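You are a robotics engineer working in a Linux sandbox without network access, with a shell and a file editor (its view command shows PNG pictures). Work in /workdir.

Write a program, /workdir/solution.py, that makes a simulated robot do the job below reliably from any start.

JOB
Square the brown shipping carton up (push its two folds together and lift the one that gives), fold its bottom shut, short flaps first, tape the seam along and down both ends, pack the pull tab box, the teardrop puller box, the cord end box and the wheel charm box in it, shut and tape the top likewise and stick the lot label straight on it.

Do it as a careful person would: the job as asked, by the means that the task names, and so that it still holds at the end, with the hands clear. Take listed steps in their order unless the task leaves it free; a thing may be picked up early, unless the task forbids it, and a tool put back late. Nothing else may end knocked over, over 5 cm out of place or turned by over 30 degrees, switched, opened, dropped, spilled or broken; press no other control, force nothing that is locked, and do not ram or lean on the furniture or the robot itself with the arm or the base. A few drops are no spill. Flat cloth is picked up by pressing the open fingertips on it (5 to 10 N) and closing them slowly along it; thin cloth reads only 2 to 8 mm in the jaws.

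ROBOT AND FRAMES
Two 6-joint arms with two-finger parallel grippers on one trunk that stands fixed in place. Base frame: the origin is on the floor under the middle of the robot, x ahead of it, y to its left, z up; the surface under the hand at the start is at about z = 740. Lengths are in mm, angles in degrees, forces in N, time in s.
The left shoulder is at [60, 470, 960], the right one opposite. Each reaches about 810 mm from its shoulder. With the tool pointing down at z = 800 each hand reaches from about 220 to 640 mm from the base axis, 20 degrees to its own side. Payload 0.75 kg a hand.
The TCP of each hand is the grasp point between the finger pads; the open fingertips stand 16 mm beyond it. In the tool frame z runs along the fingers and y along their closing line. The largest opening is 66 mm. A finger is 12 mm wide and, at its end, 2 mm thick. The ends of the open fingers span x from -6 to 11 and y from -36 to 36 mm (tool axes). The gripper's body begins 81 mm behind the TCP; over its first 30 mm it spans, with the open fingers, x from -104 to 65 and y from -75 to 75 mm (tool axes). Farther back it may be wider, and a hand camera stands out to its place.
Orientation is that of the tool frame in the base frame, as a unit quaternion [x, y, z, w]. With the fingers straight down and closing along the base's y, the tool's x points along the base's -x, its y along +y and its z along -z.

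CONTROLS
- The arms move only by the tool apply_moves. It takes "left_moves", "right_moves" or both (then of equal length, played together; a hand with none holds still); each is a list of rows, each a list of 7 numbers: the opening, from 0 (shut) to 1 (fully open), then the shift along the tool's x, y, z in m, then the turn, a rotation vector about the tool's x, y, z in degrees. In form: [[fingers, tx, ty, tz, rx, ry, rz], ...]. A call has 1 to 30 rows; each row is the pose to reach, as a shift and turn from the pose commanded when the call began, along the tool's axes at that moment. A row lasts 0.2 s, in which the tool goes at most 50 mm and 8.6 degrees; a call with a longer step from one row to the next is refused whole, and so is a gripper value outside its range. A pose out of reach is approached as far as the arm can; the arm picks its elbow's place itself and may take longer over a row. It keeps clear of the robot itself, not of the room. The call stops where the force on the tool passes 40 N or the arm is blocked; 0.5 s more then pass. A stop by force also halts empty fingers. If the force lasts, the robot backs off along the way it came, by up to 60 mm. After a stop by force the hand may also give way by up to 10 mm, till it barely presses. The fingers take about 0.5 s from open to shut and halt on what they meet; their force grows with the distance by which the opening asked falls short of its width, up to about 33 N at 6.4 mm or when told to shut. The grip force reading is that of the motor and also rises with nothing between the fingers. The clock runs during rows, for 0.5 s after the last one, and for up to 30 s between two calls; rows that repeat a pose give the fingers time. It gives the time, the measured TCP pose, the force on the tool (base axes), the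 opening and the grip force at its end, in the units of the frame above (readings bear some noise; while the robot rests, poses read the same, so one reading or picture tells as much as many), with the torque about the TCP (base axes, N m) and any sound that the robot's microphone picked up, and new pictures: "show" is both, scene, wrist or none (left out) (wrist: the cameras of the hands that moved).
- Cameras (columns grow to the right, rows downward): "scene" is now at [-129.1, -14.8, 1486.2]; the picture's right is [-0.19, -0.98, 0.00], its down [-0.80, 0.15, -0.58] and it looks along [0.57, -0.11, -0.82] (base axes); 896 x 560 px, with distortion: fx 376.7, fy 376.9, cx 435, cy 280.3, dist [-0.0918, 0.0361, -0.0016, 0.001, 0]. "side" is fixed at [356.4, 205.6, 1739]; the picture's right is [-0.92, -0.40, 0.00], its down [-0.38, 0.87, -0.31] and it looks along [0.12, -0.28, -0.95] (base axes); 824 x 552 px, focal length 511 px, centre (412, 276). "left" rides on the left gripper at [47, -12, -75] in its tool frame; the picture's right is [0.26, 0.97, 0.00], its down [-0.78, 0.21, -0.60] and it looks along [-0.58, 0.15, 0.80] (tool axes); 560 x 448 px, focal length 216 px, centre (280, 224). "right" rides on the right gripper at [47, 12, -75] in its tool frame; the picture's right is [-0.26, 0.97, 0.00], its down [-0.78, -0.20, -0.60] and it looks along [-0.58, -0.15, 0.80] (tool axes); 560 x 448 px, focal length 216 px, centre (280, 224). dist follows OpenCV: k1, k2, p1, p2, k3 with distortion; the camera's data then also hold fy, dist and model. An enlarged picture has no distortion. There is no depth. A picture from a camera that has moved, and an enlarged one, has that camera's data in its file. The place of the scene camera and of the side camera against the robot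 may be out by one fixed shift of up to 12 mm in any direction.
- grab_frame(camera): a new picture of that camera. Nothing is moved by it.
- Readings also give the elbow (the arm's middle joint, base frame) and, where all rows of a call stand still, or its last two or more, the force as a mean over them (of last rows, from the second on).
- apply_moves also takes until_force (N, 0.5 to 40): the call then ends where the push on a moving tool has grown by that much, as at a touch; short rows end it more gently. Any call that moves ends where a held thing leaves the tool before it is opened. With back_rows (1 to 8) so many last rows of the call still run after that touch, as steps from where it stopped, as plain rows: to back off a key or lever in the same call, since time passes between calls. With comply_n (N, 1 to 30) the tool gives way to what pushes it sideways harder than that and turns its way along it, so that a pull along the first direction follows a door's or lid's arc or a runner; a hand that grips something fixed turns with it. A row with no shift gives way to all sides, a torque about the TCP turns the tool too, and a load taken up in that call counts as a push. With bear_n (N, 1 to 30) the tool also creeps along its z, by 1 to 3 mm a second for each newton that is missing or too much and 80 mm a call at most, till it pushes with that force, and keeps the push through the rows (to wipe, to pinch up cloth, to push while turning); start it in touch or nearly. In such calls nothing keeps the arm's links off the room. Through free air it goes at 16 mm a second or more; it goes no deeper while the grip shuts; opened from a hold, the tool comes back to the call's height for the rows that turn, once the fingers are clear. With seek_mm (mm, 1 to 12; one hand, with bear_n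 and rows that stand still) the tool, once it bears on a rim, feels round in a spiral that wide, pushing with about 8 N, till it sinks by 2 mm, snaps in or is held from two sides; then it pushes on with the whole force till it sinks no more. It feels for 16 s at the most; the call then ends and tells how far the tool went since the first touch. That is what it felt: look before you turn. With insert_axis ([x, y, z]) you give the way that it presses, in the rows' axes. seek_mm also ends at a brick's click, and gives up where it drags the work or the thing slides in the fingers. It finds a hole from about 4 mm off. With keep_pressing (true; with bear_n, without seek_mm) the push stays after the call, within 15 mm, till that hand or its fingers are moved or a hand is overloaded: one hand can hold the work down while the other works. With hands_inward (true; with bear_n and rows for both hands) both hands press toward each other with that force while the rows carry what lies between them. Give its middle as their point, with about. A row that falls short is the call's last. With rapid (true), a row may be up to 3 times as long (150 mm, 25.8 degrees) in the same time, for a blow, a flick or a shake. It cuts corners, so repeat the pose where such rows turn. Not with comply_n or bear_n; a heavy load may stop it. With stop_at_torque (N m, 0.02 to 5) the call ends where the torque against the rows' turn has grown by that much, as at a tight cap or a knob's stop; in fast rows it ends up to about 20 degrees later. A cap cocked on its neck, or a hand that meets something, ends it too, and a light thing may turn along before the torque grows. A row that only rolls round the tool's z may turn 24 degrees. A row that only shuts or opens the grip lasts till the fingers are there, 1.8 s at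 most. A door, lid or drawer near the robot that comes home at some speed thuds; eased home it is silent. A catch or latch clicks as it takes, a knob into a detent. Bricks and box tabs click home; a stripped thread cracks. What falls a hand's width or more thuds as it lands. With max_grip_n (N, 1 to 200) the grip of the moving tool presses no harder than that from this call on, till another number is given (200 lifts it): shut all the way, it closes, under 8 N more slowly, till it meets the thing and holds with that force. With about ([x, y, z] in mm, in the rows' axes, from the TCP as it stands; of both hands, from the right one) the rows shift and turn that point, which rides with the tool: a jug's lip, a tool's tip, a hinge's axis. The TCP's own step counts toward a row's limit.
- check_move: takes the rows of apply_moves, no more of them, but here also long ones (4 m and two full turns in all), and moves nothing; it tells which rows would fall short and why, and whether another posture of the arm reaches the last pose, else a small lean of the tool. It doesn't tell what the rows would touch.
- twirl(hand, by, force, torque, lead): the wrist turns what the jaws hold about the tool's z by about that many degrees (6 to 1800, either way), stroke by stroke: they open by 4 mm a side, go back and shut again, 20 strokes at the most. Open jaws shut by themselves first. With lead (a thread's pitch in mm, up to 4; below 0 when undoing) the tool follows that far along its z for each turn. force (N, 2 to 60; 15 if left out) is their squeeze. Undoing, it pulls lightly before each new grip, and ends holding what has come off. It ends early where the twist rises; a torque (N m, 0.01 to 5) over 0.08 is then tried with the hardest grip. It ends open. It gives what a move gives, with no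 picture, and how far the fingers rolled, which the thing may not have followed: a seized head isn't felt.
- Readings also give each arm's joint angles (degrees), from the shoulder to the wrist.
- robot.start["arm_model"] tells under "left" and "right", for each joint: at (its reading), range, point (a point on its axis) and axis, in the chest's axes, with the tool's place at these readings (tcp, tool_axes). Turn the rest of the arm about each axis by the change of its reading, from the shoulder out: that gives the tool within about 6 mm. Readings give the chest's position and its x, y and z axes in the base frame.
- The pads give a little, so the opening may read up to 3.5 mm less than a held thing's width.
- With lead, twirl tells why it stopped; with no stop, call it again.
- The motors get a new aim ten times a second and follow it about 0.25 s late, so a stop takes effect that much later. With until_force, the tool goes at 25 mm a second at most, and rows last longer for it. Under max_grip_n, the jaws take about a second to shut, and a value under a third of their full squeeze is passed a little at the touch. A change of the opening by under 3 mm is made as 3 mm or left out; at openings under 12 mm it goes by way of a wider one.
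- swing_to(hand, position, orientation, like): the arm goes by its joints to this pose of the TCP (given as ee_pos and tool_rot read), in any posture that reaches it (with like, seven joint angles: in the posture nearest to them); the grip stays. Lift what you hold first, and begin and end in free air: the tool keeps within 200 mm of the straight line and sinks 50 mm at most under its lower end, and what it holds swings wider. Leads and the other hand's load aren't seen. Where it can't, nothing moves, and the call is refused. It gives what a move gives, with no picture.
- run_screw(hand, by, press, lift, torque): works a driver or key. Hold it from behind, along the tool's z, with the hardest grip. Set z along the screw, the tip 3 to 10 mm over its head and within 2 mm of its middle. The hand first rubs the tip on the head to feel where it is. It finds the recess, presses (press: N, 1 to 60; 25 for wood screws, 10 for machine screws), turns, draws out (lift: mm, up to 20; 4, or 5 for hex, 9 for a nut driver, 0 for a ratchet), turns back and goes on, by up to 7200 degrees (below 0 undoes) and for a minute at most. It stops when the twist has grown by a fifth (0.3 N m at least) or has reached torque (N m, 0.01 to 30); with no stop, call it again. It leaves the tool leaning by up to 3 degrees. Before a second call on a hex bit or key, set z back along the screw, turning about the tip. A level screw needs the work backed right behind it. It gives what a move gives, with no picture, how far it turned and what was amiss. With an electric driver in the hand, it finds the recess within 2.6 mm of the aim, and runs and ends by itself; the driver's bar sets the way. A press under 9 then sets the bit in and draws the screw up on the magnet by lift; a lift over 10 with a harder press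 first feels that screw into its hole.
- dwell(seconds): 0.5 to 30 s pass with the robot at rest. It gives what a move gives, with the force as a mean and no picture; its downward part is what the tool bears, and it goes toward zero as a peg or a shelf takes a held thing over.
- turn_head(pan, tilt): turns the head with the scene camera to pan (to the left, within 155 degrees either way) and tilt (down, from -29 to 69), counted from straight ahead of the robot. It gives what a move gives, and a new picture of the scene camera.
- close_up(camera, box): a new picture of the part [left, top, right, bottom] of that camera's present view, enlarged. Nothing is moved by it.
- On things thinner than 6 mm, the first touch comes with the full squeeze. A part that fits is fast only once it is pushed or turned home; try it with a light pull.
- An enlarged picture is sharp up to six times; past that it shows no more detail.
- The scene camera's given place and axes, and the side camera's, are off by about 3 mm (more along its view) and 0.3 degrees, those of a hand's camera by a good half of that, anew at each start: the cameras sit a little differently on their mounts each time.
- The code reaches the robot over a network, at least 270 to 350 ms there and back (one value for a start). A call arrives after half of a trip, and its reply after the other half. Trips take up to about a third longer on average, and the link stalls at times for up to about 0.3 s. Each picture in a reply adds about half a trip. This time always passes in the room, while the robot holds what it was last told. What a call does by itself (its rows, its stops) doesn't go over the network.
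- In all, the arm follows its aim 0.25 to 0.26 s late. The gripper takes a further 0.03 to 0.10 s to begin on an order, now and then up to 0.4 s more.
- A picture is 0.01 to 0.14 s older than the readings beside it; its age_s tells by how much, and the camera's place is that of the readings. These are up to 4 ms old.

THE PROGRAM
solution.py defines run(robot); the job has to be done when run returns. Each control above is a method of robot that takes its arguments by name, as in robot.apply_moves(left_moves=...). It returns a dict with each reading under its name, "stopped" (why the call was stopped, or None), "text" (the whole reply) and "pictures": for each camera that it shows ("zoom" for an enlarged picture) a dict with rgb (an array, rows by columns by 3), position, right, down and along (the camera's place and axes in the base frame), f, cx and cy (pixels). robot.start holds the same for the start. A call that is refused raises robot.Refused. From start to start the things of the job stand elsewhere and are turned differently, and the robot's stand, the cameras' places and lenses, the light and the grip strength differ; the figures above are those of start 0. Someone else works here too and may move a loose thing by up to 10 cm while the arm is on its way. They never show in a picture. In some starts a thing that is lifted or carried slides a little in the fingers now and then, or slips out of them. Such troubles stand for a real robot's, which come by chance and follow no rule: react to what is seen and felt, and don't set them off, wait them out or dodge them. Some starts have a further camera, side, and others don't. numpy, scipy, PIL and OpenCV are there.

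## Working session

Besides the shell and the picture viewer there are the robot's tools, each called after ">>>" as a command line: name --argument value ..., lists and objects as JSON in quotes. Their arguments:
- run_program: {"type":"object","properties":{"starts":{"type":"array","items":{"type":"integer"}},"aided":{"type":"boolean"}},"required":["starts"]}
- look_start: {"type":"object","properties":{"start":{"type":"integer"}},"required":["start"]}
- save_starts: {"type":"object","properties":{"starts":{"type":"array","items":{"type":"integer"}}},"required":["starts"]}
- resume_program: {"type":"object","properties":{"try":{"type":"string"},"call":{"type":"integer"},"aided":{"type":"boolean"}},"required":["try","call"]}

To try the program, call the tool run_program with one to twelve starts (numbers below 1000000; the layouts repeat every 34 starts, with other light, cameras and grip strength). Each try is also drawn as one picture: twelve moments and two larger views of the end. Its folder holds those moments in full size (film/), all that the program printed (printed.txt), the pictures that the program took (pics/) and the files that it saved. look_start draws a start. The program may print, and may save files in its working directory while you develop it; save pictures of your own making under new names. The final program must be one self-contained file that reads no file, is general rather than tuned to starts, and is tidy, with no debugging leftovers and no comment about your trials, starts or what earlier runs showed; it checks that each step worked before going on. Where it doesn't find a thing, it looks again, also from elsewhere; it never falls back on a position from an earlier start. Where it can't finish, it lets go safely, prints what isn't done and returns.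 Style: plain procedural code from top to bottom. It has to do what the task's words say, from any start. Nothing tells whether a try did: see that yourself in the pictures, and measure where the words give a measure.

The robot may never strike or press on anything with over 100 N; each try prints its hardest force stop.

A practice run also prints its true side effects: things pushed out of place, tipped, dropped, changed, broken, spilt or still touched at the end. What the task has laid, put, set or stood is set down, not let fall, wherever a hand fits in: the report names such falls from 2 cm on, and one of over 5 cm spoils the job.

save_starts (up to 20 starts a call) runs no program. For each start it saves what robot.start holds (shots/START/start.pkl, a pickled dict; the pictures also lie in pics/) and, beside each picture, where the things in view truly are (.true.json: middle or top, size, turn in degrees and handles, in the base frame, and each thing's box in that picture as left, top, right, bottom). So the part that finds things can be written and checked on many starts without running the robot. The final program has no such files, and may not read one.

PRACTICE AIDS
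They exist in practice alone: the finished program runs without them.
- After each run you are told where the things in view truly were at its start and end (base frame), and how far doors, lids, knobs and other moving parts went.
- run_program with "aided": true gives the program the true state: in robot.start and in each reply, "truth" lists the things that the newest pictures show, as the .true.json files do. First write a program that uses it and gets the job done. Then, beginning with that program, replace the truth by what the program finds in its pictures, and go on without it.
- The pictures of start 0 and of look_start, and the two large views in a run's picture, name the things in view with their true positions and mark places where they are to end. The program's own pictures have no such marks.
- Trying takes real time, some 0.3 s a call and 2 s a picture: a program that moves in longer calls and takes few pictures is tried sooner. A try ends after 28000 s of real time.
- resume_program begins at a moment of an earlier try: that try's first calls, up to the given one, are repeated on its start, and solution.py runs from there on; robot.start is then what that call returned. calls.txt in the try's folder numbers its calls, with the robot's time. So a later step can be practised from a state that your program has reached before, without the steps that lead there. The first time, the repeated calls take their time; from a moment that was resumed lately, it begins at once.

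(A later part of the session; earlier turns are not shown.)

```bash
cd /workdir && cat dev/core.py
```

```text
import re
from functools import partial

import numpy as np
import cv2
from scipy.spatial.transform import Rotation

HANDS = ('left', 'right')
JOINTS = [0, 1, 3, 4, 5, 6]
TABLE = 740.0
FULL_STRETCH = 592

# Joint servos: stiffness (N m / rad), droop under the arm's weight (deg / N m), friction band (deg).
STIFFNESS = np.array([65, 265, 230, 10, 37, 10.0])
DROOP = np.array([0, .11, .11, .35, .15, 0])
FRICTION = np.array([.13, .25, .48, .2, .25, .24])
FRICTION_PER_LOAD = np.array([0, .055, 0, .1, .1, 0])

bot = None
arm = {}
latest = {}


class Trouble(Exception):
    """A step did not go as planned."""


# ---------------------------------------------------------------- geometry

def vec(*a):
    return np.array(a if len(a) > 1 else a[0], float)


def unit(v):
    return vec(v) / np.linalg.norm(v)


def rot(v):
    return Rotation.from_rotvec(np.radians(vec(v))).as_matrix()


def rotvec(R):
    return np.degrees(Rotation.from_matrix(R).as_rotvec())


def rx(a):
    return rot([a, 0, 0])


def ry(a):
    return rot([0, a, 0])


def rz(a):
    return vec([cosd(a), -sind(a), 0], [sind(a), cosd(a), 0], [0, 0, 1])


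def axes(z, y):
    """Tool orientation with the fingers along z and the closing line nearest to y."""
    z = unit(z)
    y = unit(vec(y) - z * (vec(y) @ z))
    return np.column_stack([np.cross(y, z), y, z])


def between(start, goal, f):
    return vec(start) + (vec(goal) - start) * f


def sind(a):
    return np.sin(np.radians(a))


def cosd(a):
    return np.cos(np.radians(a))


DOWN = axes([0, 0, -1], [0, 1, 0])
UP = vec(0, 0, 1)


# ---------------------------------------------------------------- arms

def forward(h, q):
    """Tool place, tool axes, and the joints' points and axes at these true joint angles."""
    a = arm[h]
    R, t, points, lines = np.eye(3), a['chest'].copy(), [], []
    for c, u, K, angle in zip(a['points'], a['axes'], a['cross'], np.radians(q - a['zero'])):
        points.append(R @ c + t)
        lines.append(R @ u)
        Q = np.eye(3) + np.sin(angle) * K + (1 - np.cos(angle)) * K @ K
        t = t + R @ (c - Q @ c)
        R = R @ Q
    return R @ a['tcp'] + t, R @ a['tool'], vec(points), vec(lines)


def joint_step(state, p, R):
    """Joint change (deg) that takes the arm from this state toward a pose, and how far off it is."""
    p0, R0, points, lines = state
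    miss = np.r_[p - p0, np.radians(rotvec(R @ R0.T)) * 200]
    J = np.vstack([np.cross(lines, p0 - points).T, lines.T * 200])
    return np.degrees(J.T @ np.linalg.solve(J @ J.T + 30 * np.eye(6), miss)), np.linalg.norm(miss)


def inverse(h, p, R, q):
    for _ in range(25):
        step, miss = joint_step(forward(h, q), p, R)
        if miss < .1:
            break
        q = np.clip(q + step * min(1, 15 / np.abs(step).max()), *arm[h]['range'])
    return q, miss


def posture(h, p, R):
    """Joint angles for a tool pose, with the wrist bent the usual way."""
    wrist = p - 200 * R[:, 2] - arm[h]['shoulder']
    waist = np.degrees(np.arctan2(wrist[1], wrist[0])) * arm[h]['axes'][0][2]
    found = [inverse(h, p, R, vec(waist, 15, 90, forearm, 60, roll)) for forearm in (0, -100, 100) for roll in (0, -120, 120)]
    return min(found, key=lambda f: max(f[1], .5) + 5 * (f[0][4] < 0))[0]


def weight_torque(p, R, points, lines):
    torque = np.cross(lines, p - 120 * R[:, 2] - points)[:, 2] * .012
    torque[:3] += np.cross(lines, (points[2] + points[4]) / 2 - points)[:3, 2] * .01
    torque[1] += np.cross(lines[1], points[2] - points[1])[2] * .008
    return torque


def command_for(h, p, R, push):
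    """The pose to command so that the soft arm gets to (p, R) and pushes there with that force."""
    a = arm[h]
    q, _ = inverse(h, p, R, a['q'])
    a['side'] = np.clip(a['side'] + (q - a['q']) / .08, -1, 1)
    a['trim'] *= np.exp(-np.abs(q - a['q']).max() / 40)
    a['q'] = q
    p0, R0, points, lines = forward(h, q)
    weight = weight_torque(p0, R0, points, lines)
    torque = np.cross(lines, p0 + R0 @ a['contact'] - points) @ push / 1000
    torque += np.cross(lines, p0 + R0 @ a['load_at'] - points)[:, 2] * a['load'] / 1000
    lead = DROOP * weight + a['side'] * (FRICTION + FRICTION_PER_LOAD * np.abs(weight))
    p1, R1, _, _ = forward(h, q - a['offset'] + lead + a['trim'] + np.degrees(torque / STIFFNESS))
    p, R = p + p1 - p0 - a['shift'], R1 @ R0.T @ R
    stretch = p - 200 * R[:, 2] - a['shoulder']
    return p - stretch * max(0, 1 - FULL_STRETCH / np.linalg.norm(stretch)), R


def take_readings(reply):
    """Notes a reply; the hands' poses are corrected by the joints' offsets and the arm's shift."""
    latest.clear()
    latest.update(reply)
    for h in HANDS:
        a = arm[h]
        a['read'] = vec(reply[h + '_ee_pos']), Rotation.from_quat(reply[h + '_tool_rot']).as_matrix()
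        q = vec(reply[h + '_joint angles'])[JOINTS]
        (p0, R0, _, _), (p1, R1, _, _) = forward(h, q), forward(h, q + a['offset'])
        a.update(at=a['read'][0] + p1 - p0 + a['shift'], facing=R1 @ R0.T @ a['read'][1], angles=q + a['offset'],
                 force=vec(reply[h + '_wrist_force']), width=reply[h + '_gripper_width'])
    return reply


def adopt(h):
    """Plan on from where the hand is read to be."""
    a = arm[h]
    a.update(p=a['at'].copy(), R=a['facing'].copy(), q=a['angles'].copy(), push=np.zeros(3),
             side=np.zeros(6), trim=np.zeros(6))


def restart(h):
    """Commands the pose where the hand is, so that the commanded pose is known again."""
    a = arm[h]
    adopt(h)
    p, R = command_for(h, a['p'], a['R'], a['push'])
    try:
        take_readings(bot.swing_to(hand=h, position=p.tolist(), orientation=Rotation.from_matrix(R).as_quat().tolist(),
                                   like=list(map(float, latest[h + '_joint angles']))))
        a['sent'] = a['read'] if latest['stopped'] else (p, R)
    except bot.Refused:
        a['sent'] = a['read']


def start_arms(robot):
    global bot
    bot = robot
    for h in HANDS:
        m = robot.start['arm_model'][h]
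        pick = lambda key: vec([m[key][j] for j in JOINTS])
        lines = vec([unit(u) for u in pick('axis')])
        arm[h] = dict(chest=vec(robot.start['chest position']), points=pick('point'), axes=lines, zero=pick('at'),
                      cross=[np.cross(np.eye(3), u) for u in lines], range=pick('range').T, tcp=vec(m['tcp']),
                      tool=vec(m['tool_axes']).T, contact=vec(2.5, 0, 16), load=0.0, load_at=np.zeros(3),
                      offset=np.zeros(6), shift=np.zeros(3), holds=None, g=min(1.0, robot.start[h + '_gripper_width'] / 66))
        arm[h]['shoulder'] = arm[h]['chest'] + arm[h]['points'][1]
    take_readings(robot.start)


def to(p=None, R=None, g=None, push=None):
    """A way point: place of the hand's contact point, orientation, opening and push. None keeps each as it is."""
    return p, R, g, push


def via(h, p, R, g=None):
    """Way points for a straight line on which the wrist's joints turn evenly."""
    a = arm[h]
    start, turn = aim(h), posture(h, vec(p) - R @ a['contact'], R) - a['q']
    parts, ways = int(max(np.abs(turn).max() / 15, np.linalg.norm(p - start) / 45)) + 1, []
    for f in np.arange(1, parts) / parts:
        q = a['q'] + turn * f
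        for _ in range(5):
            place, facing, points, lines = forward(h, q)
            place = place + facing @ a['contact']
            q[:3] += np.degrees(np.linalg.solve(np.cross(lines[:3], place - points[:3]).T, between(start, p, f) - place)).clip(-15, 15)
            q[2] = max(q[2], 45)
        ways.append(to(place, facing, g))
    return ways + [to(p, R, g)]


def aim(h):
    """Where the hand's contact point is meant to be."""
    return arm[h]['p'] + arm[h]['R'] @ arm[h]['contact']


def point(h):
    """Where the hand's contact point is read to be."""
    return arm[h]['at'] + arm[h]['facing'] @ arm[h]['contact']


def rows_needed(h, start, end):
    """The rows that a step takes. A stretched arm goes slowly, or its joints' friction would read as a collision."""
    was, now = (np.linalg.norm(pose[0] - 200 * pose[1][:, 2] - arm[h]['shoulder']) for pose in (start, end))
    return max(np.linalg.norm(end[0] - start[0]) / 48, np.linalg.norm(rotvec(start[1].T @ end[1])) / 8.4,
               abs(was - now) / np.interp(max(was, now), [525, 550, 563, 580], [50, 12, 3.5, 2]))


def send(rows, again=3, **options):
    """Plays rows of commanded poses, {hand: [(p, R, g)]}. It goes on after a stop that only a flap or a stretched arm causes."""
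    fine = {h: [] for h in rows}
    before = {h: arm[h]['sent'] for h in rows}
    for i in range(len(next(iter(rows.values())))):
        parts = int(max(rows_needed(h, before[h], rows[h][i]) for h in rows)) + 1
        for h in rows:
            (p0, R0), (p, R, g) = before[h], rows[h][i]
            fine[h] += [(p0 + (p - p0) * k / parts, R0 @ rot(rotvec(R0.T @ R) * k / parts), g) for k in range(1, parts + 1)]
            before[h] = p, R
    count = len(next(iter(fine.values())))
    for i in range(0, count, 30):
        moves = {}
        for h in fine:
            p0, R0 = arm[h]['sent']
            moves[h + '_moves'] = [list(map(float, np.r_[g, R0.T @ (p - p0) / 1000, rotvec(R0.T @ R)]))
                                   for p, R, g in fine[h][i:i + 30]]
            arm[h]['sent'] = fine[h][min(i + 30, count) - 1][:2]
        why = take_readings(bot.apply_moves(**moves, **options))['stopped']
        if not why and 'out of reach' not in latest['text']:
            continue
        plans = {h: dict(arm[h]) for h in HANDS}
        for h in HANDS:
            restart(h)
        stop = re.search(r'row (\d+) \((\w+) hand', why or '')
        require(stop, why or 'a pose was out of reach')
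        a = arm[stop.group(2)]
        if 'left the tool' in why and a['holds']:
            lost = a['holds']
            a.update(holds=None, load=0.0)
            raise Trouble(f'the {lost} slipped out of the hand')
        require(again and ('left the tool' in why or re.search('limit at 4[01] N', why) and a['angles'][2] < 62), why)
        done = i + int(stop.group(1)) - 1
        rest = {h: fine[h][done:] if h in fine else [plans[h]['sent'] + (plans[h]['g'],)] * (count - done) for h in HANDS}
        for h in HANDS:
            arm[h].update({key: plans[h][key] for key in ('p', 'R', 'q', 'push', 'side', 'trim')})
        return send(rest, again - 1, **options)


def move(left=None, right=None, step=35, turn=7, **options):
    """Takes the hands through their way points, leg by leg together; step and turn are per row."""
    ways = {h: w if isinstance(w, list) else [w] for h, w in zip(HANDS, (left, right)) if w is not None}
    rows = {h: [] for h in ways}
    for i in range(max(map(len, ways.values()))):
        legs, count = {}, 1
        for h in ways:
            a = arm[h]
            p, R, g, push = ways[h][i] if i < len(ways[h]) else to()
            shift = np.zeros(3) if p is None else vec(p) - aim(h)
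            spin = np.zeros(3) if R is None else rotvec(a['R'].T @ R)
            more = np.zeros(3) if push is None else vec(push) - a['push']
            a['g'] = a['g'] if g is None else g
            legs[h] = aim(h), shift, a['R'], spin, a['push'], more
            count = max(count, np.linalg.norm(shift) / step, np.linalg.norm(spin) / turn, np.linalg.norm(more) / 4)
        count = int(np.ceil(count - 1e-6))
        for h, (p, shift, R, spin, push, more) in legs.items():
            a = arm[h]
            for f in np.arange(1, count + 1) / count:
                a['R'] = R @ rot(spin * f)
                a['p'] = p + shift * f - a['R'] @ a['contact']
                a['push'] = push + more * f
                rows[h].append(command_for(h, a['p'], a['R'], a['push']) + (a['g'],))
    return send(rows, **options)


def go(h, ways, **options):
    return move(**{h: ways}, **options)


def settle(*hands, within=1.0, tries=3):
    """Trims the commands of free hands until the readings agree with the plan."""
    for _ in range(tries):
        off = [h for h in hands if np.linalg.norm(point(h) - aim(h)) > within]
        if not off:
            break
        for h in off:
            a = arm[h]
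            p, R, points, lines = forward(h, a['angles'])
            miss, _ = joint_step((a['at'], a['facing'], points, lines), a['p'], a['R'])
            way = np.where(np.abs(miss) > .05, np.sign(miss), a['side'])
            a['trim'] += np.clip(miss * np.where(way * a['side'] > .5, 1, .4), -3, 3)
            a['side'] = way
        move(**{h: [to(), to()] for h in off})


def give(h, direction):
    """Millimetres that the hand's contact point yields per newton along a direction."""
    p, R, points, lines = forward(h, arm[h]['q'])
    lever = np.cross(lines, p + R @ arm[h]['contact'] - points) @ direction
    return np.sum(lever ** 2 / STIFFNESS) / 1000


def feel(ways, reach=40, hold=3, firm=4.5):
    """Steps the hands on, {hand: direction}, until each meets something; it then rests there with a light push."""
    todo, gone, free = list(ways), dict.fromkeys(ways, 0), {}
    while todo and min(gone[h] for h in todo) < reach:
        steps = {h: np.clip(6 * give(h, ways[h]), 3, 8) for h in todo}
        move(**{h: to(aim(h) + steps[h] * ways[h]) for h in todo}, step=8)
        for h in list(todo):
            gone[h] += steps[h]
            force = -arm[h]['force'] @ ways[h]
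            free[h] = min(free.get(h, 7), force) if h in free else np.clip(force, 2, 7)
            short = lag(h) @ ways[h]
            if force > max(free[h], 2) + firm and short > 0:
                todo.remove(h)
                arm[h]['p'] = arm[h]['p'] - short * ways[h]
                arm[h]['q'] = inverse(h, arm[h]['p'], arm[h]['R'], arm[h]['q'])[0]
                arm[h]['push'] = hold * ways[h]
    move(**{h: to() for h in ways})
    return not todo


def require(condition, otherwise):
    if not condition:
        raise Trouble(otherwise)


def lag(h):
    """How far the hand's contact point is held back from its aim."""
    return aim(h) - point(h)


def bear(h):
    """Moves a pushing hand's aim to where the surface is felt, so that the whole push arrives. Gives that shift."""
    way, start = unit(arm[h]['push']), aim(h)
    for _ in range(3):
        short = lag(h) @ way
        if abs(short) < 2.5:
            break
        go(h, [to(aim(h) - way * np.clip(short, -12, 12)), to()], step=6)
    return aim(h) - start


def heard(sound):
    return re.search(rf'heard:.*\b{sound}\b', latest['text']) is not None
```

```bash
cd /workdir && cat dev/vision.py dev/find.py
```

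```text
# ---------------------------------------------------------------- pictures

eyes = {}


def mount_eye(camera, picture):
    """Notes a camera's lens and its place: on its hand, or in the base frame for the scene camera."""
    p, R = arm[camera]['read'] if camera in arm else (np.zeros(3), np.eye(3))
    eyes[camera] = dict(camera=camera, position=R.T @ (vec(picture['position']) - p), f=picture['f'],
                        axes=R.T @ np.column_stack([picture[k] for k in ('right', 'down', 'along')]),
                        centre=vec(picture['cx'], picture['cy']), size=vec(picture['rgb'].shape[1::-1]))


def project(view, points):
    local = (vec(points) - view['position']) @ view['axes']
    return local[:, :2] / np.maximum(local[:, 2:], 20) * view['f'] + view['centre']


def sample(view, image, points):
    """What an image of this view holds where these points show."""
    columns, rows = np.clip(project(view, points).astype(int), 0, vec(image.shape[::-1]).astype(int) - 1).T
    return image[rows, columns]


def cast(view, pixels, z):
    """Where the lines of sight through these pixels meet the level z."""
    rays = np.column_stack([(pixels - view['centre']) / view['f'], np.ones(len(pixels))]) @ view['axes'].T
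    return view['position'] + rays * ((z - view['position'][2]) / np.minimum(rays[:, 2], -.01))[:, None]


def look(camera, points, margin=25):
    """An enlarged picture round these points (margin in mm), with its hues and the camera's true pose."""
    view = dict(eyes[camera])
    if camera in arm:
        p, R = arm[camera]['at'], arm[camera]['facing']
        view.update(position=p + R @ view['position'], axes=R @ view['axes'])
    pixels = project(view, points)
    margin *= view['f'] / np.linalg.norm(np.mean(points, 0) - view['position'])
    box = np.r_[np.clip(pixels.min(0) - margin, 0, view['size'] - 40), np.clip(pixels.max(0) + margin, 40, view['size'])]
    return develop(view, bot.close_up(camera=camera, box=[int(v) for v in box])['pictures']['zoom'])


def develop(view, picture):
    rgb = cv2.GaussianBlur(picture['rgb'].astype(np.float32), (0, 0), 1) + 4
    r, g, b = np.moveaxis(rgb, 2, 0)
    view.update(f=picture['f'], centre=vec(picture['cx'], picture['cy']), red=np.log(r / g), warm=np.log(g / b),
                light=rgb.mean(2), brown=r - b, white=np.log(b))
    view['rgb'] = picture['rgb']  # dbg
    return view


def hue(view, name):
    """The pixels that show card (taped or not), or one of the plain colours."""
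    red, warm, light = view['red'], view['warm'], view['light']
    return {'card': (red > .04) & (red < .6) & (warm > .2) & (red < warm + .05) & (light > 35),
            'orange': (red > .2) & (warm > .62) & (red < warm - .2),
            'yellow': (red > -.08) & (red < .27) & (warm > .72),
            'green': (red < -.4) & (warm > .2),
            'red': (red > .55) & (warm < .5),
            'pink': (red > .2) & (red > warm + .1) & (light > 22),
            'grey': (np.abs(red + .07) < .1) & (np.abs(warm - .07) < .13) & (light > 60)}[name]


def morph(mask, how, size):
    return cv2.morphologyEx(mask.astype(np.uint8), how, cv2.getStructuringElement(cv2.MORPH_ELLIPSE, (int(size) | 1,) * 2)) > 0


def block(xs, ys, zs):
    return vec([(x, y, z) for x in xs for y in ys for z in zs])


def disc(x, y, radius, zs):
    return vec([(x + radius * cosd(a), y + radius * sind(a), z) for a in range(0, 360, 15) for z in zs])


def at(pose, points):
    """Points shifted and turned by a pose (x, y, yaw)."""
    return vec(points) @ rz(pose[2]).T + [pose[0], pose[1], 0]


def placed(pose, parts):
    return [at(pose, part) for part in parts]


def cover(view, parts):
    """The pixels that these convex parts would cover."""
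    mask = np.zeros(view['light'].shape, np.uint8)
    for part in parts:
        cv2.fillConvexPoly(mask, cv2.convexHull(np.clip(project(view, part), -5000, 5000).astype(np.int32)), 1)
    return mask > 0


def outlines(mask, least=150):
    """The outlines of a mask's patches, largest first."""
    tidy = morph(morph(mask, cv2.MORPH_OPEN, 3), cv2.MORPH_CLOSE, 5)
    found = cv2.findContours(tidy.astype(np.uint8), cv2.RETR_EXTERNAL, cv2.CHAIN_APPROX_NONE)[0]
    return [c[:, 0] for c in sorted(found, key=cv2.contourArea, reverse=True) if cv2.contourArea(c) > least]


def patches(view, mask, z):
    """The mask's patches as rectangles on the level z: (x, y, yaw of the long side, length, width)."""
    found = []
    for line in outlines(mask):
        centre, sides, yaw = cv2.minAreaRect(cast(view, line + .5, z)[:, :2].astype(np.float32))
        found.append(vec(*centre, yaw + 90 * (sides[0] < sides[1]), max(sides), min(sides)))
    return found


def rim(view, mask, parts):
    """Edge pixels of the mask's patches that lie mostly on these parts, without those next to the dark robot."""
    expected = cover(view, parts)
    found = [np.zeros((0, 2), int)]
    if (mask & expected).sum() > 200:
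        hidden = morph(~mask & (view['light'] < .62 * np.median(view['light'][mask & expected])), cv2.MORPH_OPEN, 13)
        hidden = morph(hidden, cv2.MORPH_DILATE, 11)
        hidden[:3], hidden[-3:], hidden[:, :3], hidden[:, -3:] = True, True, True, True
        for line in outlines(mask):
            patch = cv2.fillPoly(np.zeros(mask.shape, np.uint8), [line], 1) > 0
            if (patch & expected).sum() > .35 * min(patch.sum(), expected.sum()):
                found.append(line[~hidden[line[:, 1], line[:, 0]]])
    return np.vstack(found)[::4] + .5


def gaps(view, edge, parts):
    """How far (about in mm) each edge pixel lies outside the silhouette of these convex parts."""
    each = []
    for part in parts:
        pixels = project(view, part)
        hull = pixels[cv2.convexHull(pixels.astype(np.float32), returnPoints=False)[:, 0]]
        normal = (np.roll(hull, -1, 0) - hull)[:, ::-1] * [1, -1]
        normal /= np.linalg.norm(normal, axis=1, keepdims=True) + 1e-9
        each.append((edge @ normal.T - (hull * normal).sum(1)).max(1))
    return (np.min(each, 0) + .5) * np.linalg.norm(parts[0][0] - view['position']) / view['f']


def fit(misses, guess, spread, scales=(20, 12, 12, 8, 6, 4, 3, 2, 2, 1.5, 1, 1, 1, 1)):
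    """Least squares that heeds outliers less and less, and stays within about spread of the guess."""
    x, spread = vec(guess), vec(spread)
    for scale in scales:
        r = misses(x)
        J = np.column_stack([(misses(x + d) - r) * 1000 for d in np.eye(len(x)) / 1000])
        weight = .12 / (scale ** 2 + r ** 2)
        x = x - np.linalg.solve(J.T @ (J * weight[:, None]) + np.diag(spread ** -2), J.T @ (weight * r) + (x - guess) / spread ** 2)
    return x


def overhead(view, image, pose, z, radius, scale):
    """The image as seen from above on the level z: a square round the pose, with its columns along the pose's x."""
    lens = vec([view['f'], 0, view['centre'][0] - .5], [0, view['f'], view['centre'][1] - .5], [0, 0, 1])
    plane = np.column_stack([scale * rz(pose[2])[:, :2], at(pose, [-radius, -radius, z]) - view['position']])
    return cv2.warpPerspective(image.astype(np.float32), lens @ view['axes'].T @ plane, (int(2 * radius / scale) + 1,) * 2,
                               flags=cv2.INTER_LINEAR | cv2.WARP_INVERSE_MAP, borderMode=cv2.BORDER_REPLICATE)


def bright_rectangle(view, image, size, z, near, reach, scale, yaws):
    """The pose within reach at which a level rectangle is brighter than its surroundings on all four sides, and how clearly."""
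    soft = cv2.GaussianBlur(image.astype(np.float32), (0, 0), max(scale, 1) * view['f'] / np.linalg.norm(vec(*near[:2], z) - view['position']))
    a, b = np.round(vec(size) / 2 / scale).astype(int)
    rim_width = max(a, b) + 2
    radius = reach + rim_width * scale
    best = None, -1
    for yaw in yaws:
        dy, dx = np.gradient(overhead(view, soft, (*near[:2], yaw), z, radius, scale), scale)
        steep = np.hypot(dx, dy) + .02 / scale
        ends, sides = cv2.blur(dx / steep, (1, 2 * b - 3)), cv2.blur(dy / steep, (2 * a - 3, 1))
        edges = vec([np.roll(ends, a, 1), -np.roll(ends, -a, 1), np.roll(sides, b, 0), -np.roll(sides, -b, 0)])
        score = (edges.min(0) + edges.mean(0) / 2)[rim_width:-rim_width, rim_width:-rim_width] / 1.5
        j, i = np.unravel_index(score.argmax(), score.shape)
        if score[j, i] > best[1]:
            best = vec(*at((*near[:2], yaw), [i * scale - reach, j * scale - reach, 0])[:2], yaw), score[j, i]
    return best


# ---------------------------------------------------------------- finding things

BOXES = {'pull tab box': 'yellow', 'teardrop puller box': 'green', 'cord end box': None, 'wheel charm box': 'red'}
BOX_HEIGHT, LABEL_LEVEL = 34, 815
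RESTS = {'left': vec(240, 520, 1040), 'right': vec(240, -520, 1040)}

# The flat carton: x across its folds, y to the left; its upper layer bulges a little.
FLAT_CARTON = [np.column_stack([part[:, :2], np.interp(part[:, 1], [-260, -40, 110], [751.2, 752, 744.2])]) for part in (
    block((-45.5, 45.5), (-260.7, -40, 110.5), [0]), block((-117.2, 117.2), (-257.3, -40, 106), [0]),
    block((-120.7, 120.7), (-257.3, -43), [0]))] + [block((-120.7, 120.7), (-107, 106), [743.6])]

# The red parts of the tape gun, x from its handle to its roller.
GUN_HUB, GUN_HANDLE = disc(37.5, 9, 36.5, [793]), block((-150, -22), (-28.3, -8.6), (754, 781))

seen = {}
site = {}


def square(near, reach):
    return block((near[0] - reach, near[0] + reach), (near[1] - reach, near[1] + reach), (TABLE, TABLE + 60))


def upper_side(yaw):
    return (yaw + 90) % 180 - 90


def card(view, parts):
    """The pixels of bare card, without the table's tint beside it."""
    mask = hue(view, 'card') & (view['warm'] < .62)
    inside = mask & cover(view, parts)
    return mask & (view['brown'] > .55 * np.median(view['brown'][inside])) if inside.any() else mask


def outline_pose(view, mask, parts_at, guess, spread):
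    """The pose that puts the silhouette of parts_at(pose) on the mask's edge, and the share of the edge that agrees."""
    edge = rim(view, mask, parts_at(guess))
    if len(edge) < 30:
        return guess, 0
    pose = fit(lambda x: gaps(view, edge, parts_at(x)), guess, spread)
    return pose, np.mean(np.abs(gaps(view, edge, parts_at(pose))) < 2.5)


def shifted(pose, x, y):
    return vec(*at(pose, [x, y, 0])[:2], pose[2])


def spot_flat_carton(view, near, reach):
    solid = morph(morph(hue(view, 'card') & (view['warm'] < .62), cv2.MORPH_CLOSE, 5), cv2.MORPH_OPEN, view['f'] / 25)
    guesses = [shifted((x, y, upper_side(yaw + 90)), 0, 75) for x, y, yaw, length, width in patches(view, solid, TABLE + 8)
               if 320 < length < 470 and 200 < width < 330]
    for guess in guesses + [near] * (len(near) == 3):
        mask = card(view, placed(guess, FLAT_CARTON))
        pose, share = outline_pose(view, mask, lambda x: placed(x, FLAT_CARTON), guess, [50, 50, 20])
        if share > .5:
            return pose


def spot_gun(view, near, reach):
    red = hue(view, 'red')
    found = patches(view, red, TABLE + 45)
    guesses = [shifted((*hub[:2], np.degrees(np.arctan2(*(hub - handle)[1::-1])) - 12), -38, -9)
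               for hub in found if 55 < hub[4] <= hub[3] < 100
               for handle in found if 90 < handle[3] < 190 and handle[4] < 65 and 100 < np.linalg.norm(handle[:2] - hub[:2]) < 165]
    for guess in guesses + [near] * (len(near) == 3):
        pose, share = outline_pose(view, red, lambda x: placed(x, [GUN_HUB, GUN_HANDLE]), guess, [30, 30, 15])
        if share > .5:
            return pose


def spot_rectangle(view, size, z, near, reach, yaws):
    pose, clear = bright_rectangle(view, view['white'], size, z, near, reach, 2, yaws)
    if clear > .4:
        pose, clear = bright_rectangle(view, view['white'], size, z, pose, 5, .5, pose[2] + np.arange(-4, 4.1, .5))
        return pose if clear > .4 else None


def spot_label(view, near, reach):
    return spot_rectangle(view, (114, 76), LABEL_LEVEL, near, reach, range(-60, 61, 4))


def spot_box(view, near, reach, colour):
    """A coloured box is told by its colour and placed by its label; the white one by its top or its label."""
    if colour:
        tries = [((77, 39), patch, 24) for patch in patches(view, hue(view, colour), TABLE + 22)
                 if 70 < patch[3] < 140 and 40 < patch[4] < 110]
    else:
        tries = [((90, 52), near, reach), ((77, 39), near, reach)]
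        coloured = [cv2.convexHull(line) for other in filter(None, BOXES.values()) for line in outlines(hue(view, other))]
        cv2.fillPoly(view['white'], [hull for hull in coloured if len(view['white']) ** 2 / 4 > cv2.contourArea(hull)], 3.5)
        stroke = 4 * view['f'] / np.linalg.norm(vec(*near[:2], TABLE) - view['position'])
        view['white'] = cv2.morphologyEx(view['white'], cv2.MORPH_CLOSE, np.ones((int(stroke) | 1,) * 2))
    for size, place, reach in tries:
        pose = spot_rectangle(view, size, TABLE + BOX_HEIGHT, place, reach, range(0, 180, 4))
        if pose is not None:
            return pose


# For each thing: how to spot it, its radius, and the middle and reach of the part of the table where it belongs.
THINGS = {'flat carton': (spot_flat_carton, 290, (450, -150), 200), 'tape gun': (spot_gun, 190, (480, -500), 200),
          'label': (spot_label, 80, (600, 120), 240),
          **{name: (partial(spot_box, colour=colour), 65, (420, 200), 300) for name, colour in BOXES.items()}}


def rest(*hands):
    hands = [h for h in hands if np.linalg.norm(aim(h) - RESTS[h]) > 30]
    if hands:
        move(**{h: [to(vec(*aim(h)[:2], max(aim(h)[2], 1000)))] for h in hands})
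        move(**{h: via(h, RESTS[h], DOWN) for h in hands})


def gaze(h, p, target, roll=0):
    """Way points that take a hand to p with its camera on the target."""
    return via(h, p, axes(target - p, np.cross(UP, p - arm[h]['shoulder'])) @ rz(roll) @ ry(22)) + [to()]


def glance(name, camera, near):
    """The pose of a thing in a close view of the place near, or None."""
    spot, radius = THINGS[name][:2]
    return None if near is None else spot(look(camera, square(near, radius), 10), near, 16)


def find(name, hand=None):
    """The pose (x, y, yaw) of a thing on the table: where it was, elsewhere, with the arms out of the way, or from a hand."""
    spot, radius, home, reach = THINGS[name]
    free = [h for h in HANDS if not arm[h]['holds'] and not arm[h]['push'].any()]

    def still(camera):
        pose = glance(name, camera, seen.get(name))
        return pose if pose is not None and moved(seen[name], pose) < 15 else None

    def anywhere(camera):
        return glance(name, camera, spot(look(camera, square(home, reach + radius / 2), 0), home, reach))

    def sightings():
        yield from map(still, [hand, 'scene'] if hand else ['scene'])
        note('search', name)
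        rest(*free)
        yield still('scene')
        yield anywhere('scene')
        for h in sorted(free, key=lambda h: abs(RESTS[h][1] - home[1])):
            go(h, gaze(h, (RESTS[h] + vec(*home, 1060)) / 2, vec(*home, TABLE)))
            pose = anywhere(h)
            rest(h)
            yield pose

    for pose in sightings():
        if pose is not None:
            seen[name] = pose
            return pose
    raise Trouble(f'the {name} was not found')


def moved(was, now):
    """About how far, in mm, a thing has moved between two poses."""
    return np.hypot(np.linalg.norm(now[:2] - was[:2]), upper_side(now[2] - was[2]))


def hover(name, h, place_over, g=1):
    """Takes a hand to place_over(pose of a thing), until the thing is seen to stay there. Gives its pose."""
    pose, stayed = find(name), False
    for _ in range(4):
        p, R = place_over(pose)
        level = max(aim(h)[2], p[2] + 40)
        go(h, to(vec(*aim(h)[:2], level)))
        go(h, via(h, vec(*p[:2], min(level, max(p[2] + 40, 950))), R, g) + [to(p), to()])
        if not stayed:
            was, pose = pose, find(name, h)
            stayed = moved(was, pose) < 12
        if stayed and np.linalg.norm(aim(h) - p) < 1:
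            return pose
    raise Trouble(f'the {name} does not stay in its place')


def see_carton(parts_at, spread, *guesses):
    """The opened carton's pose and shape from its silhouette: near one of the guesses, or else all round the best."""
    view = look('scene', np.vstack([part for guess in guesses for part in parts_at(guess)]), 120)
    mask = hue(view, 'card')
    edge = rim(view, mask, [part for guess in guesses for part in parts_at(guess)])

    def fitted(start):
        near = edge[np.abs(gaps(view, edge, parts_at(start))) < 30]
        shape = fit(lambda x: gaps(view, near, parts_at(x)), start, spread, (12, 8, 6, 4, 3, 2, 2, 1.5, 1.5, 1.5))
        whole = len(outlines(cover(view, parts_at(start)))[0]) / 4
        return np.sum(np.abs(gaps(view, edge, parts_at(shape))) < 2.5) / whole, shape, start

    support, shape, guess = max(map(fitted, guesses), key=lambda found: found[0])
    if support < .5:
        others = [fitted(guess + np.r_[shift, 0]) for shift in block(*[range(-80, 81, 40)] * 2, (-18, 0, 18))]
        support, shape, _ = max([(support + .1, shape, guess)] + others, key=lambda found: found[0])
    noteview('carton', view, mask, parts_at(shape), shape, support, guess)
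    require(support > .4, 'the carton does not look as it should')
    return shape


def table_edges():
    """The x of the table's front edge and the y of its left edge."""
    view = look('scene', block((170, 750), (-400, 620), [TABLE]), 0)
    top = overhead(view, np.log(view['light']), (450, 150, 0), TABLE, 450, 3)
    ahead = np.percentile(top[:210, :140], 85, axis=0)
    front = 3 * np.flatnonzero((ahead < np.median(ahead[-30:]) - .4) | (np.arange(140) < 73))[-1] + 3
    bare = overhead(view, (view['warm'] < .3) & (view['light'] > 55), (450, 150, 0), TABLE, 450, 3)
    return front, 310 + 3 * np.r_[bare[204:274, front // 3 + 20:front // 3 + 110].mean(1) < .4, True].argmax()


# ---------------------------------------------------------------- calibration

# Places and rolls from which each hand's camera views the flat carton.
VIEWS = {'left': [(280, 70, 990, 20), (380, 30, 940, 30), (440, 30, 940, 50), (460, 80, 930, -40), (340, 170, 910, -50),
                  (410, 100, 990, -130), (450, 30, 1020, -160)],
         'right': [(280, -480, 950, -40), (440, -340, 1010, -110), (330, -300, 990, -110), (370, -260, 970, -30),
                   (400, -340, 920, 60), (410, -280, 930, 90), (380, -360, 980, 140)]}

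# Unknowns: the carton's pose; each camera's shift and turn on its mount; each arm's joint offsets and shift.
UNKNOWNS = {'scene': slice(3, 9), 'left': slice(9, 24), 'right': slice(24, 39)}
SPREADS = np.r_[[50] * 3, [7] * 3, [.3] * 3, ([1.7] * 3 + [.17] * 3 + [3] * 6 + [6] * 3) * 2]


def sighting(camera, pose):
    """The flat carton's edge in a new picture, and the arm's readings with it."""
    parts = placed(pose, FLAT_CARTON)
    view = look(camera, at(pose, block((-122, 122), (-260, 110), [TABLE + 6])), 50)
    shot = dict(camera=camera, f=view['f'], centre=view['centre'], edge=rim(view, card(view, parts), parts))
    if camera in arm:
        shot.update(read=arm[camera]['read'], q=vec(latest[camera + '_joint angles'])[JOINTS])
    return shot


def sighting_gaps(shots, x):
    parts, each = placed(x[:3], FLAT_CARTON), []
    for shot in shots:
        camera, error = shot['camera'], x[UNKNOWNS[shot['camera']]]
        p, R = np.zeros(3), np.eye(3)
        if camera in arm:
            (p0, R0, _, _), (p1, R1, _, _) = forward(camera, shot['q']), forward(camera, shot['q'] + error[6:12])
            p, R = shot['read'][0] + p1 - p0 + error[12:], R1 @ R0.T @ shot['read'][1]
        view = dict(shot, position=p + R @ (eyes[camera]['position'] + error[:3]), axes=R @ rot(error[3:6]) @ eyes[camera]['axes'])
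        each.append(gaps(view, shot['edge'], parts))
    return each


def calibrate():
    """Brings both arms and all cameras into one frame by viewing the flat carton from many sides."""
    for _ in range(3):
        pose = find('flat carton')
        shots = [sighting('scene', pose)]
        for places in zip(*VIEWS.values()):
            move(*[gaze(h, vec(place[:3]), at(pose, [0, -75, TABLE]), place[3]) for h, place in zip(HANDS, places)])
            shots += [sighting(h, pose) for h in HANDS]
        rest(*HANDS)
        if moved(pose, find('flat carton')) > 2:
            continue
        shots = [shot for shot in shots if len(shot['edge']) > 30]
        x = fit(lambda x: np.concatenate(sighting_gaps(shots, x)), np.r_[pose, np.zeros(36)], SPREADS,
                (20, 12, 12, 8, 6, 4, 3, 2, 2, 1.5) + (1,) * 10)
        good = [shot['camera'] for shot, gap in zip(shots, sighting_gaps(shots, x)) if np.median(np.abs(gap)) < 1.5]
        note('calibrated', x, [np.median(np.abs(gap)) for gap in sighting_gaps(shots, x)])
        if 'scene' in good and all(good.count(h) >= 5 for h in HANDS):
            break
    else:
        raise Trouble('the arms and cameras could not be calibrated')
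    for camera, eye in eyes.items():
        error = x[UNKNOWNS[camera]]
        eye.update(position=eye['position'] + error[:3], axes=rot(error[3:6]) @ eye['axes'])
        if camera in arm:
            arm[camera].update(offset=error[6:12], shift=error[12:])
    take_readings(dict(latest))
    for h in HANDS:
        restart(h)
    seen['flat carton'] = x[:3]
```

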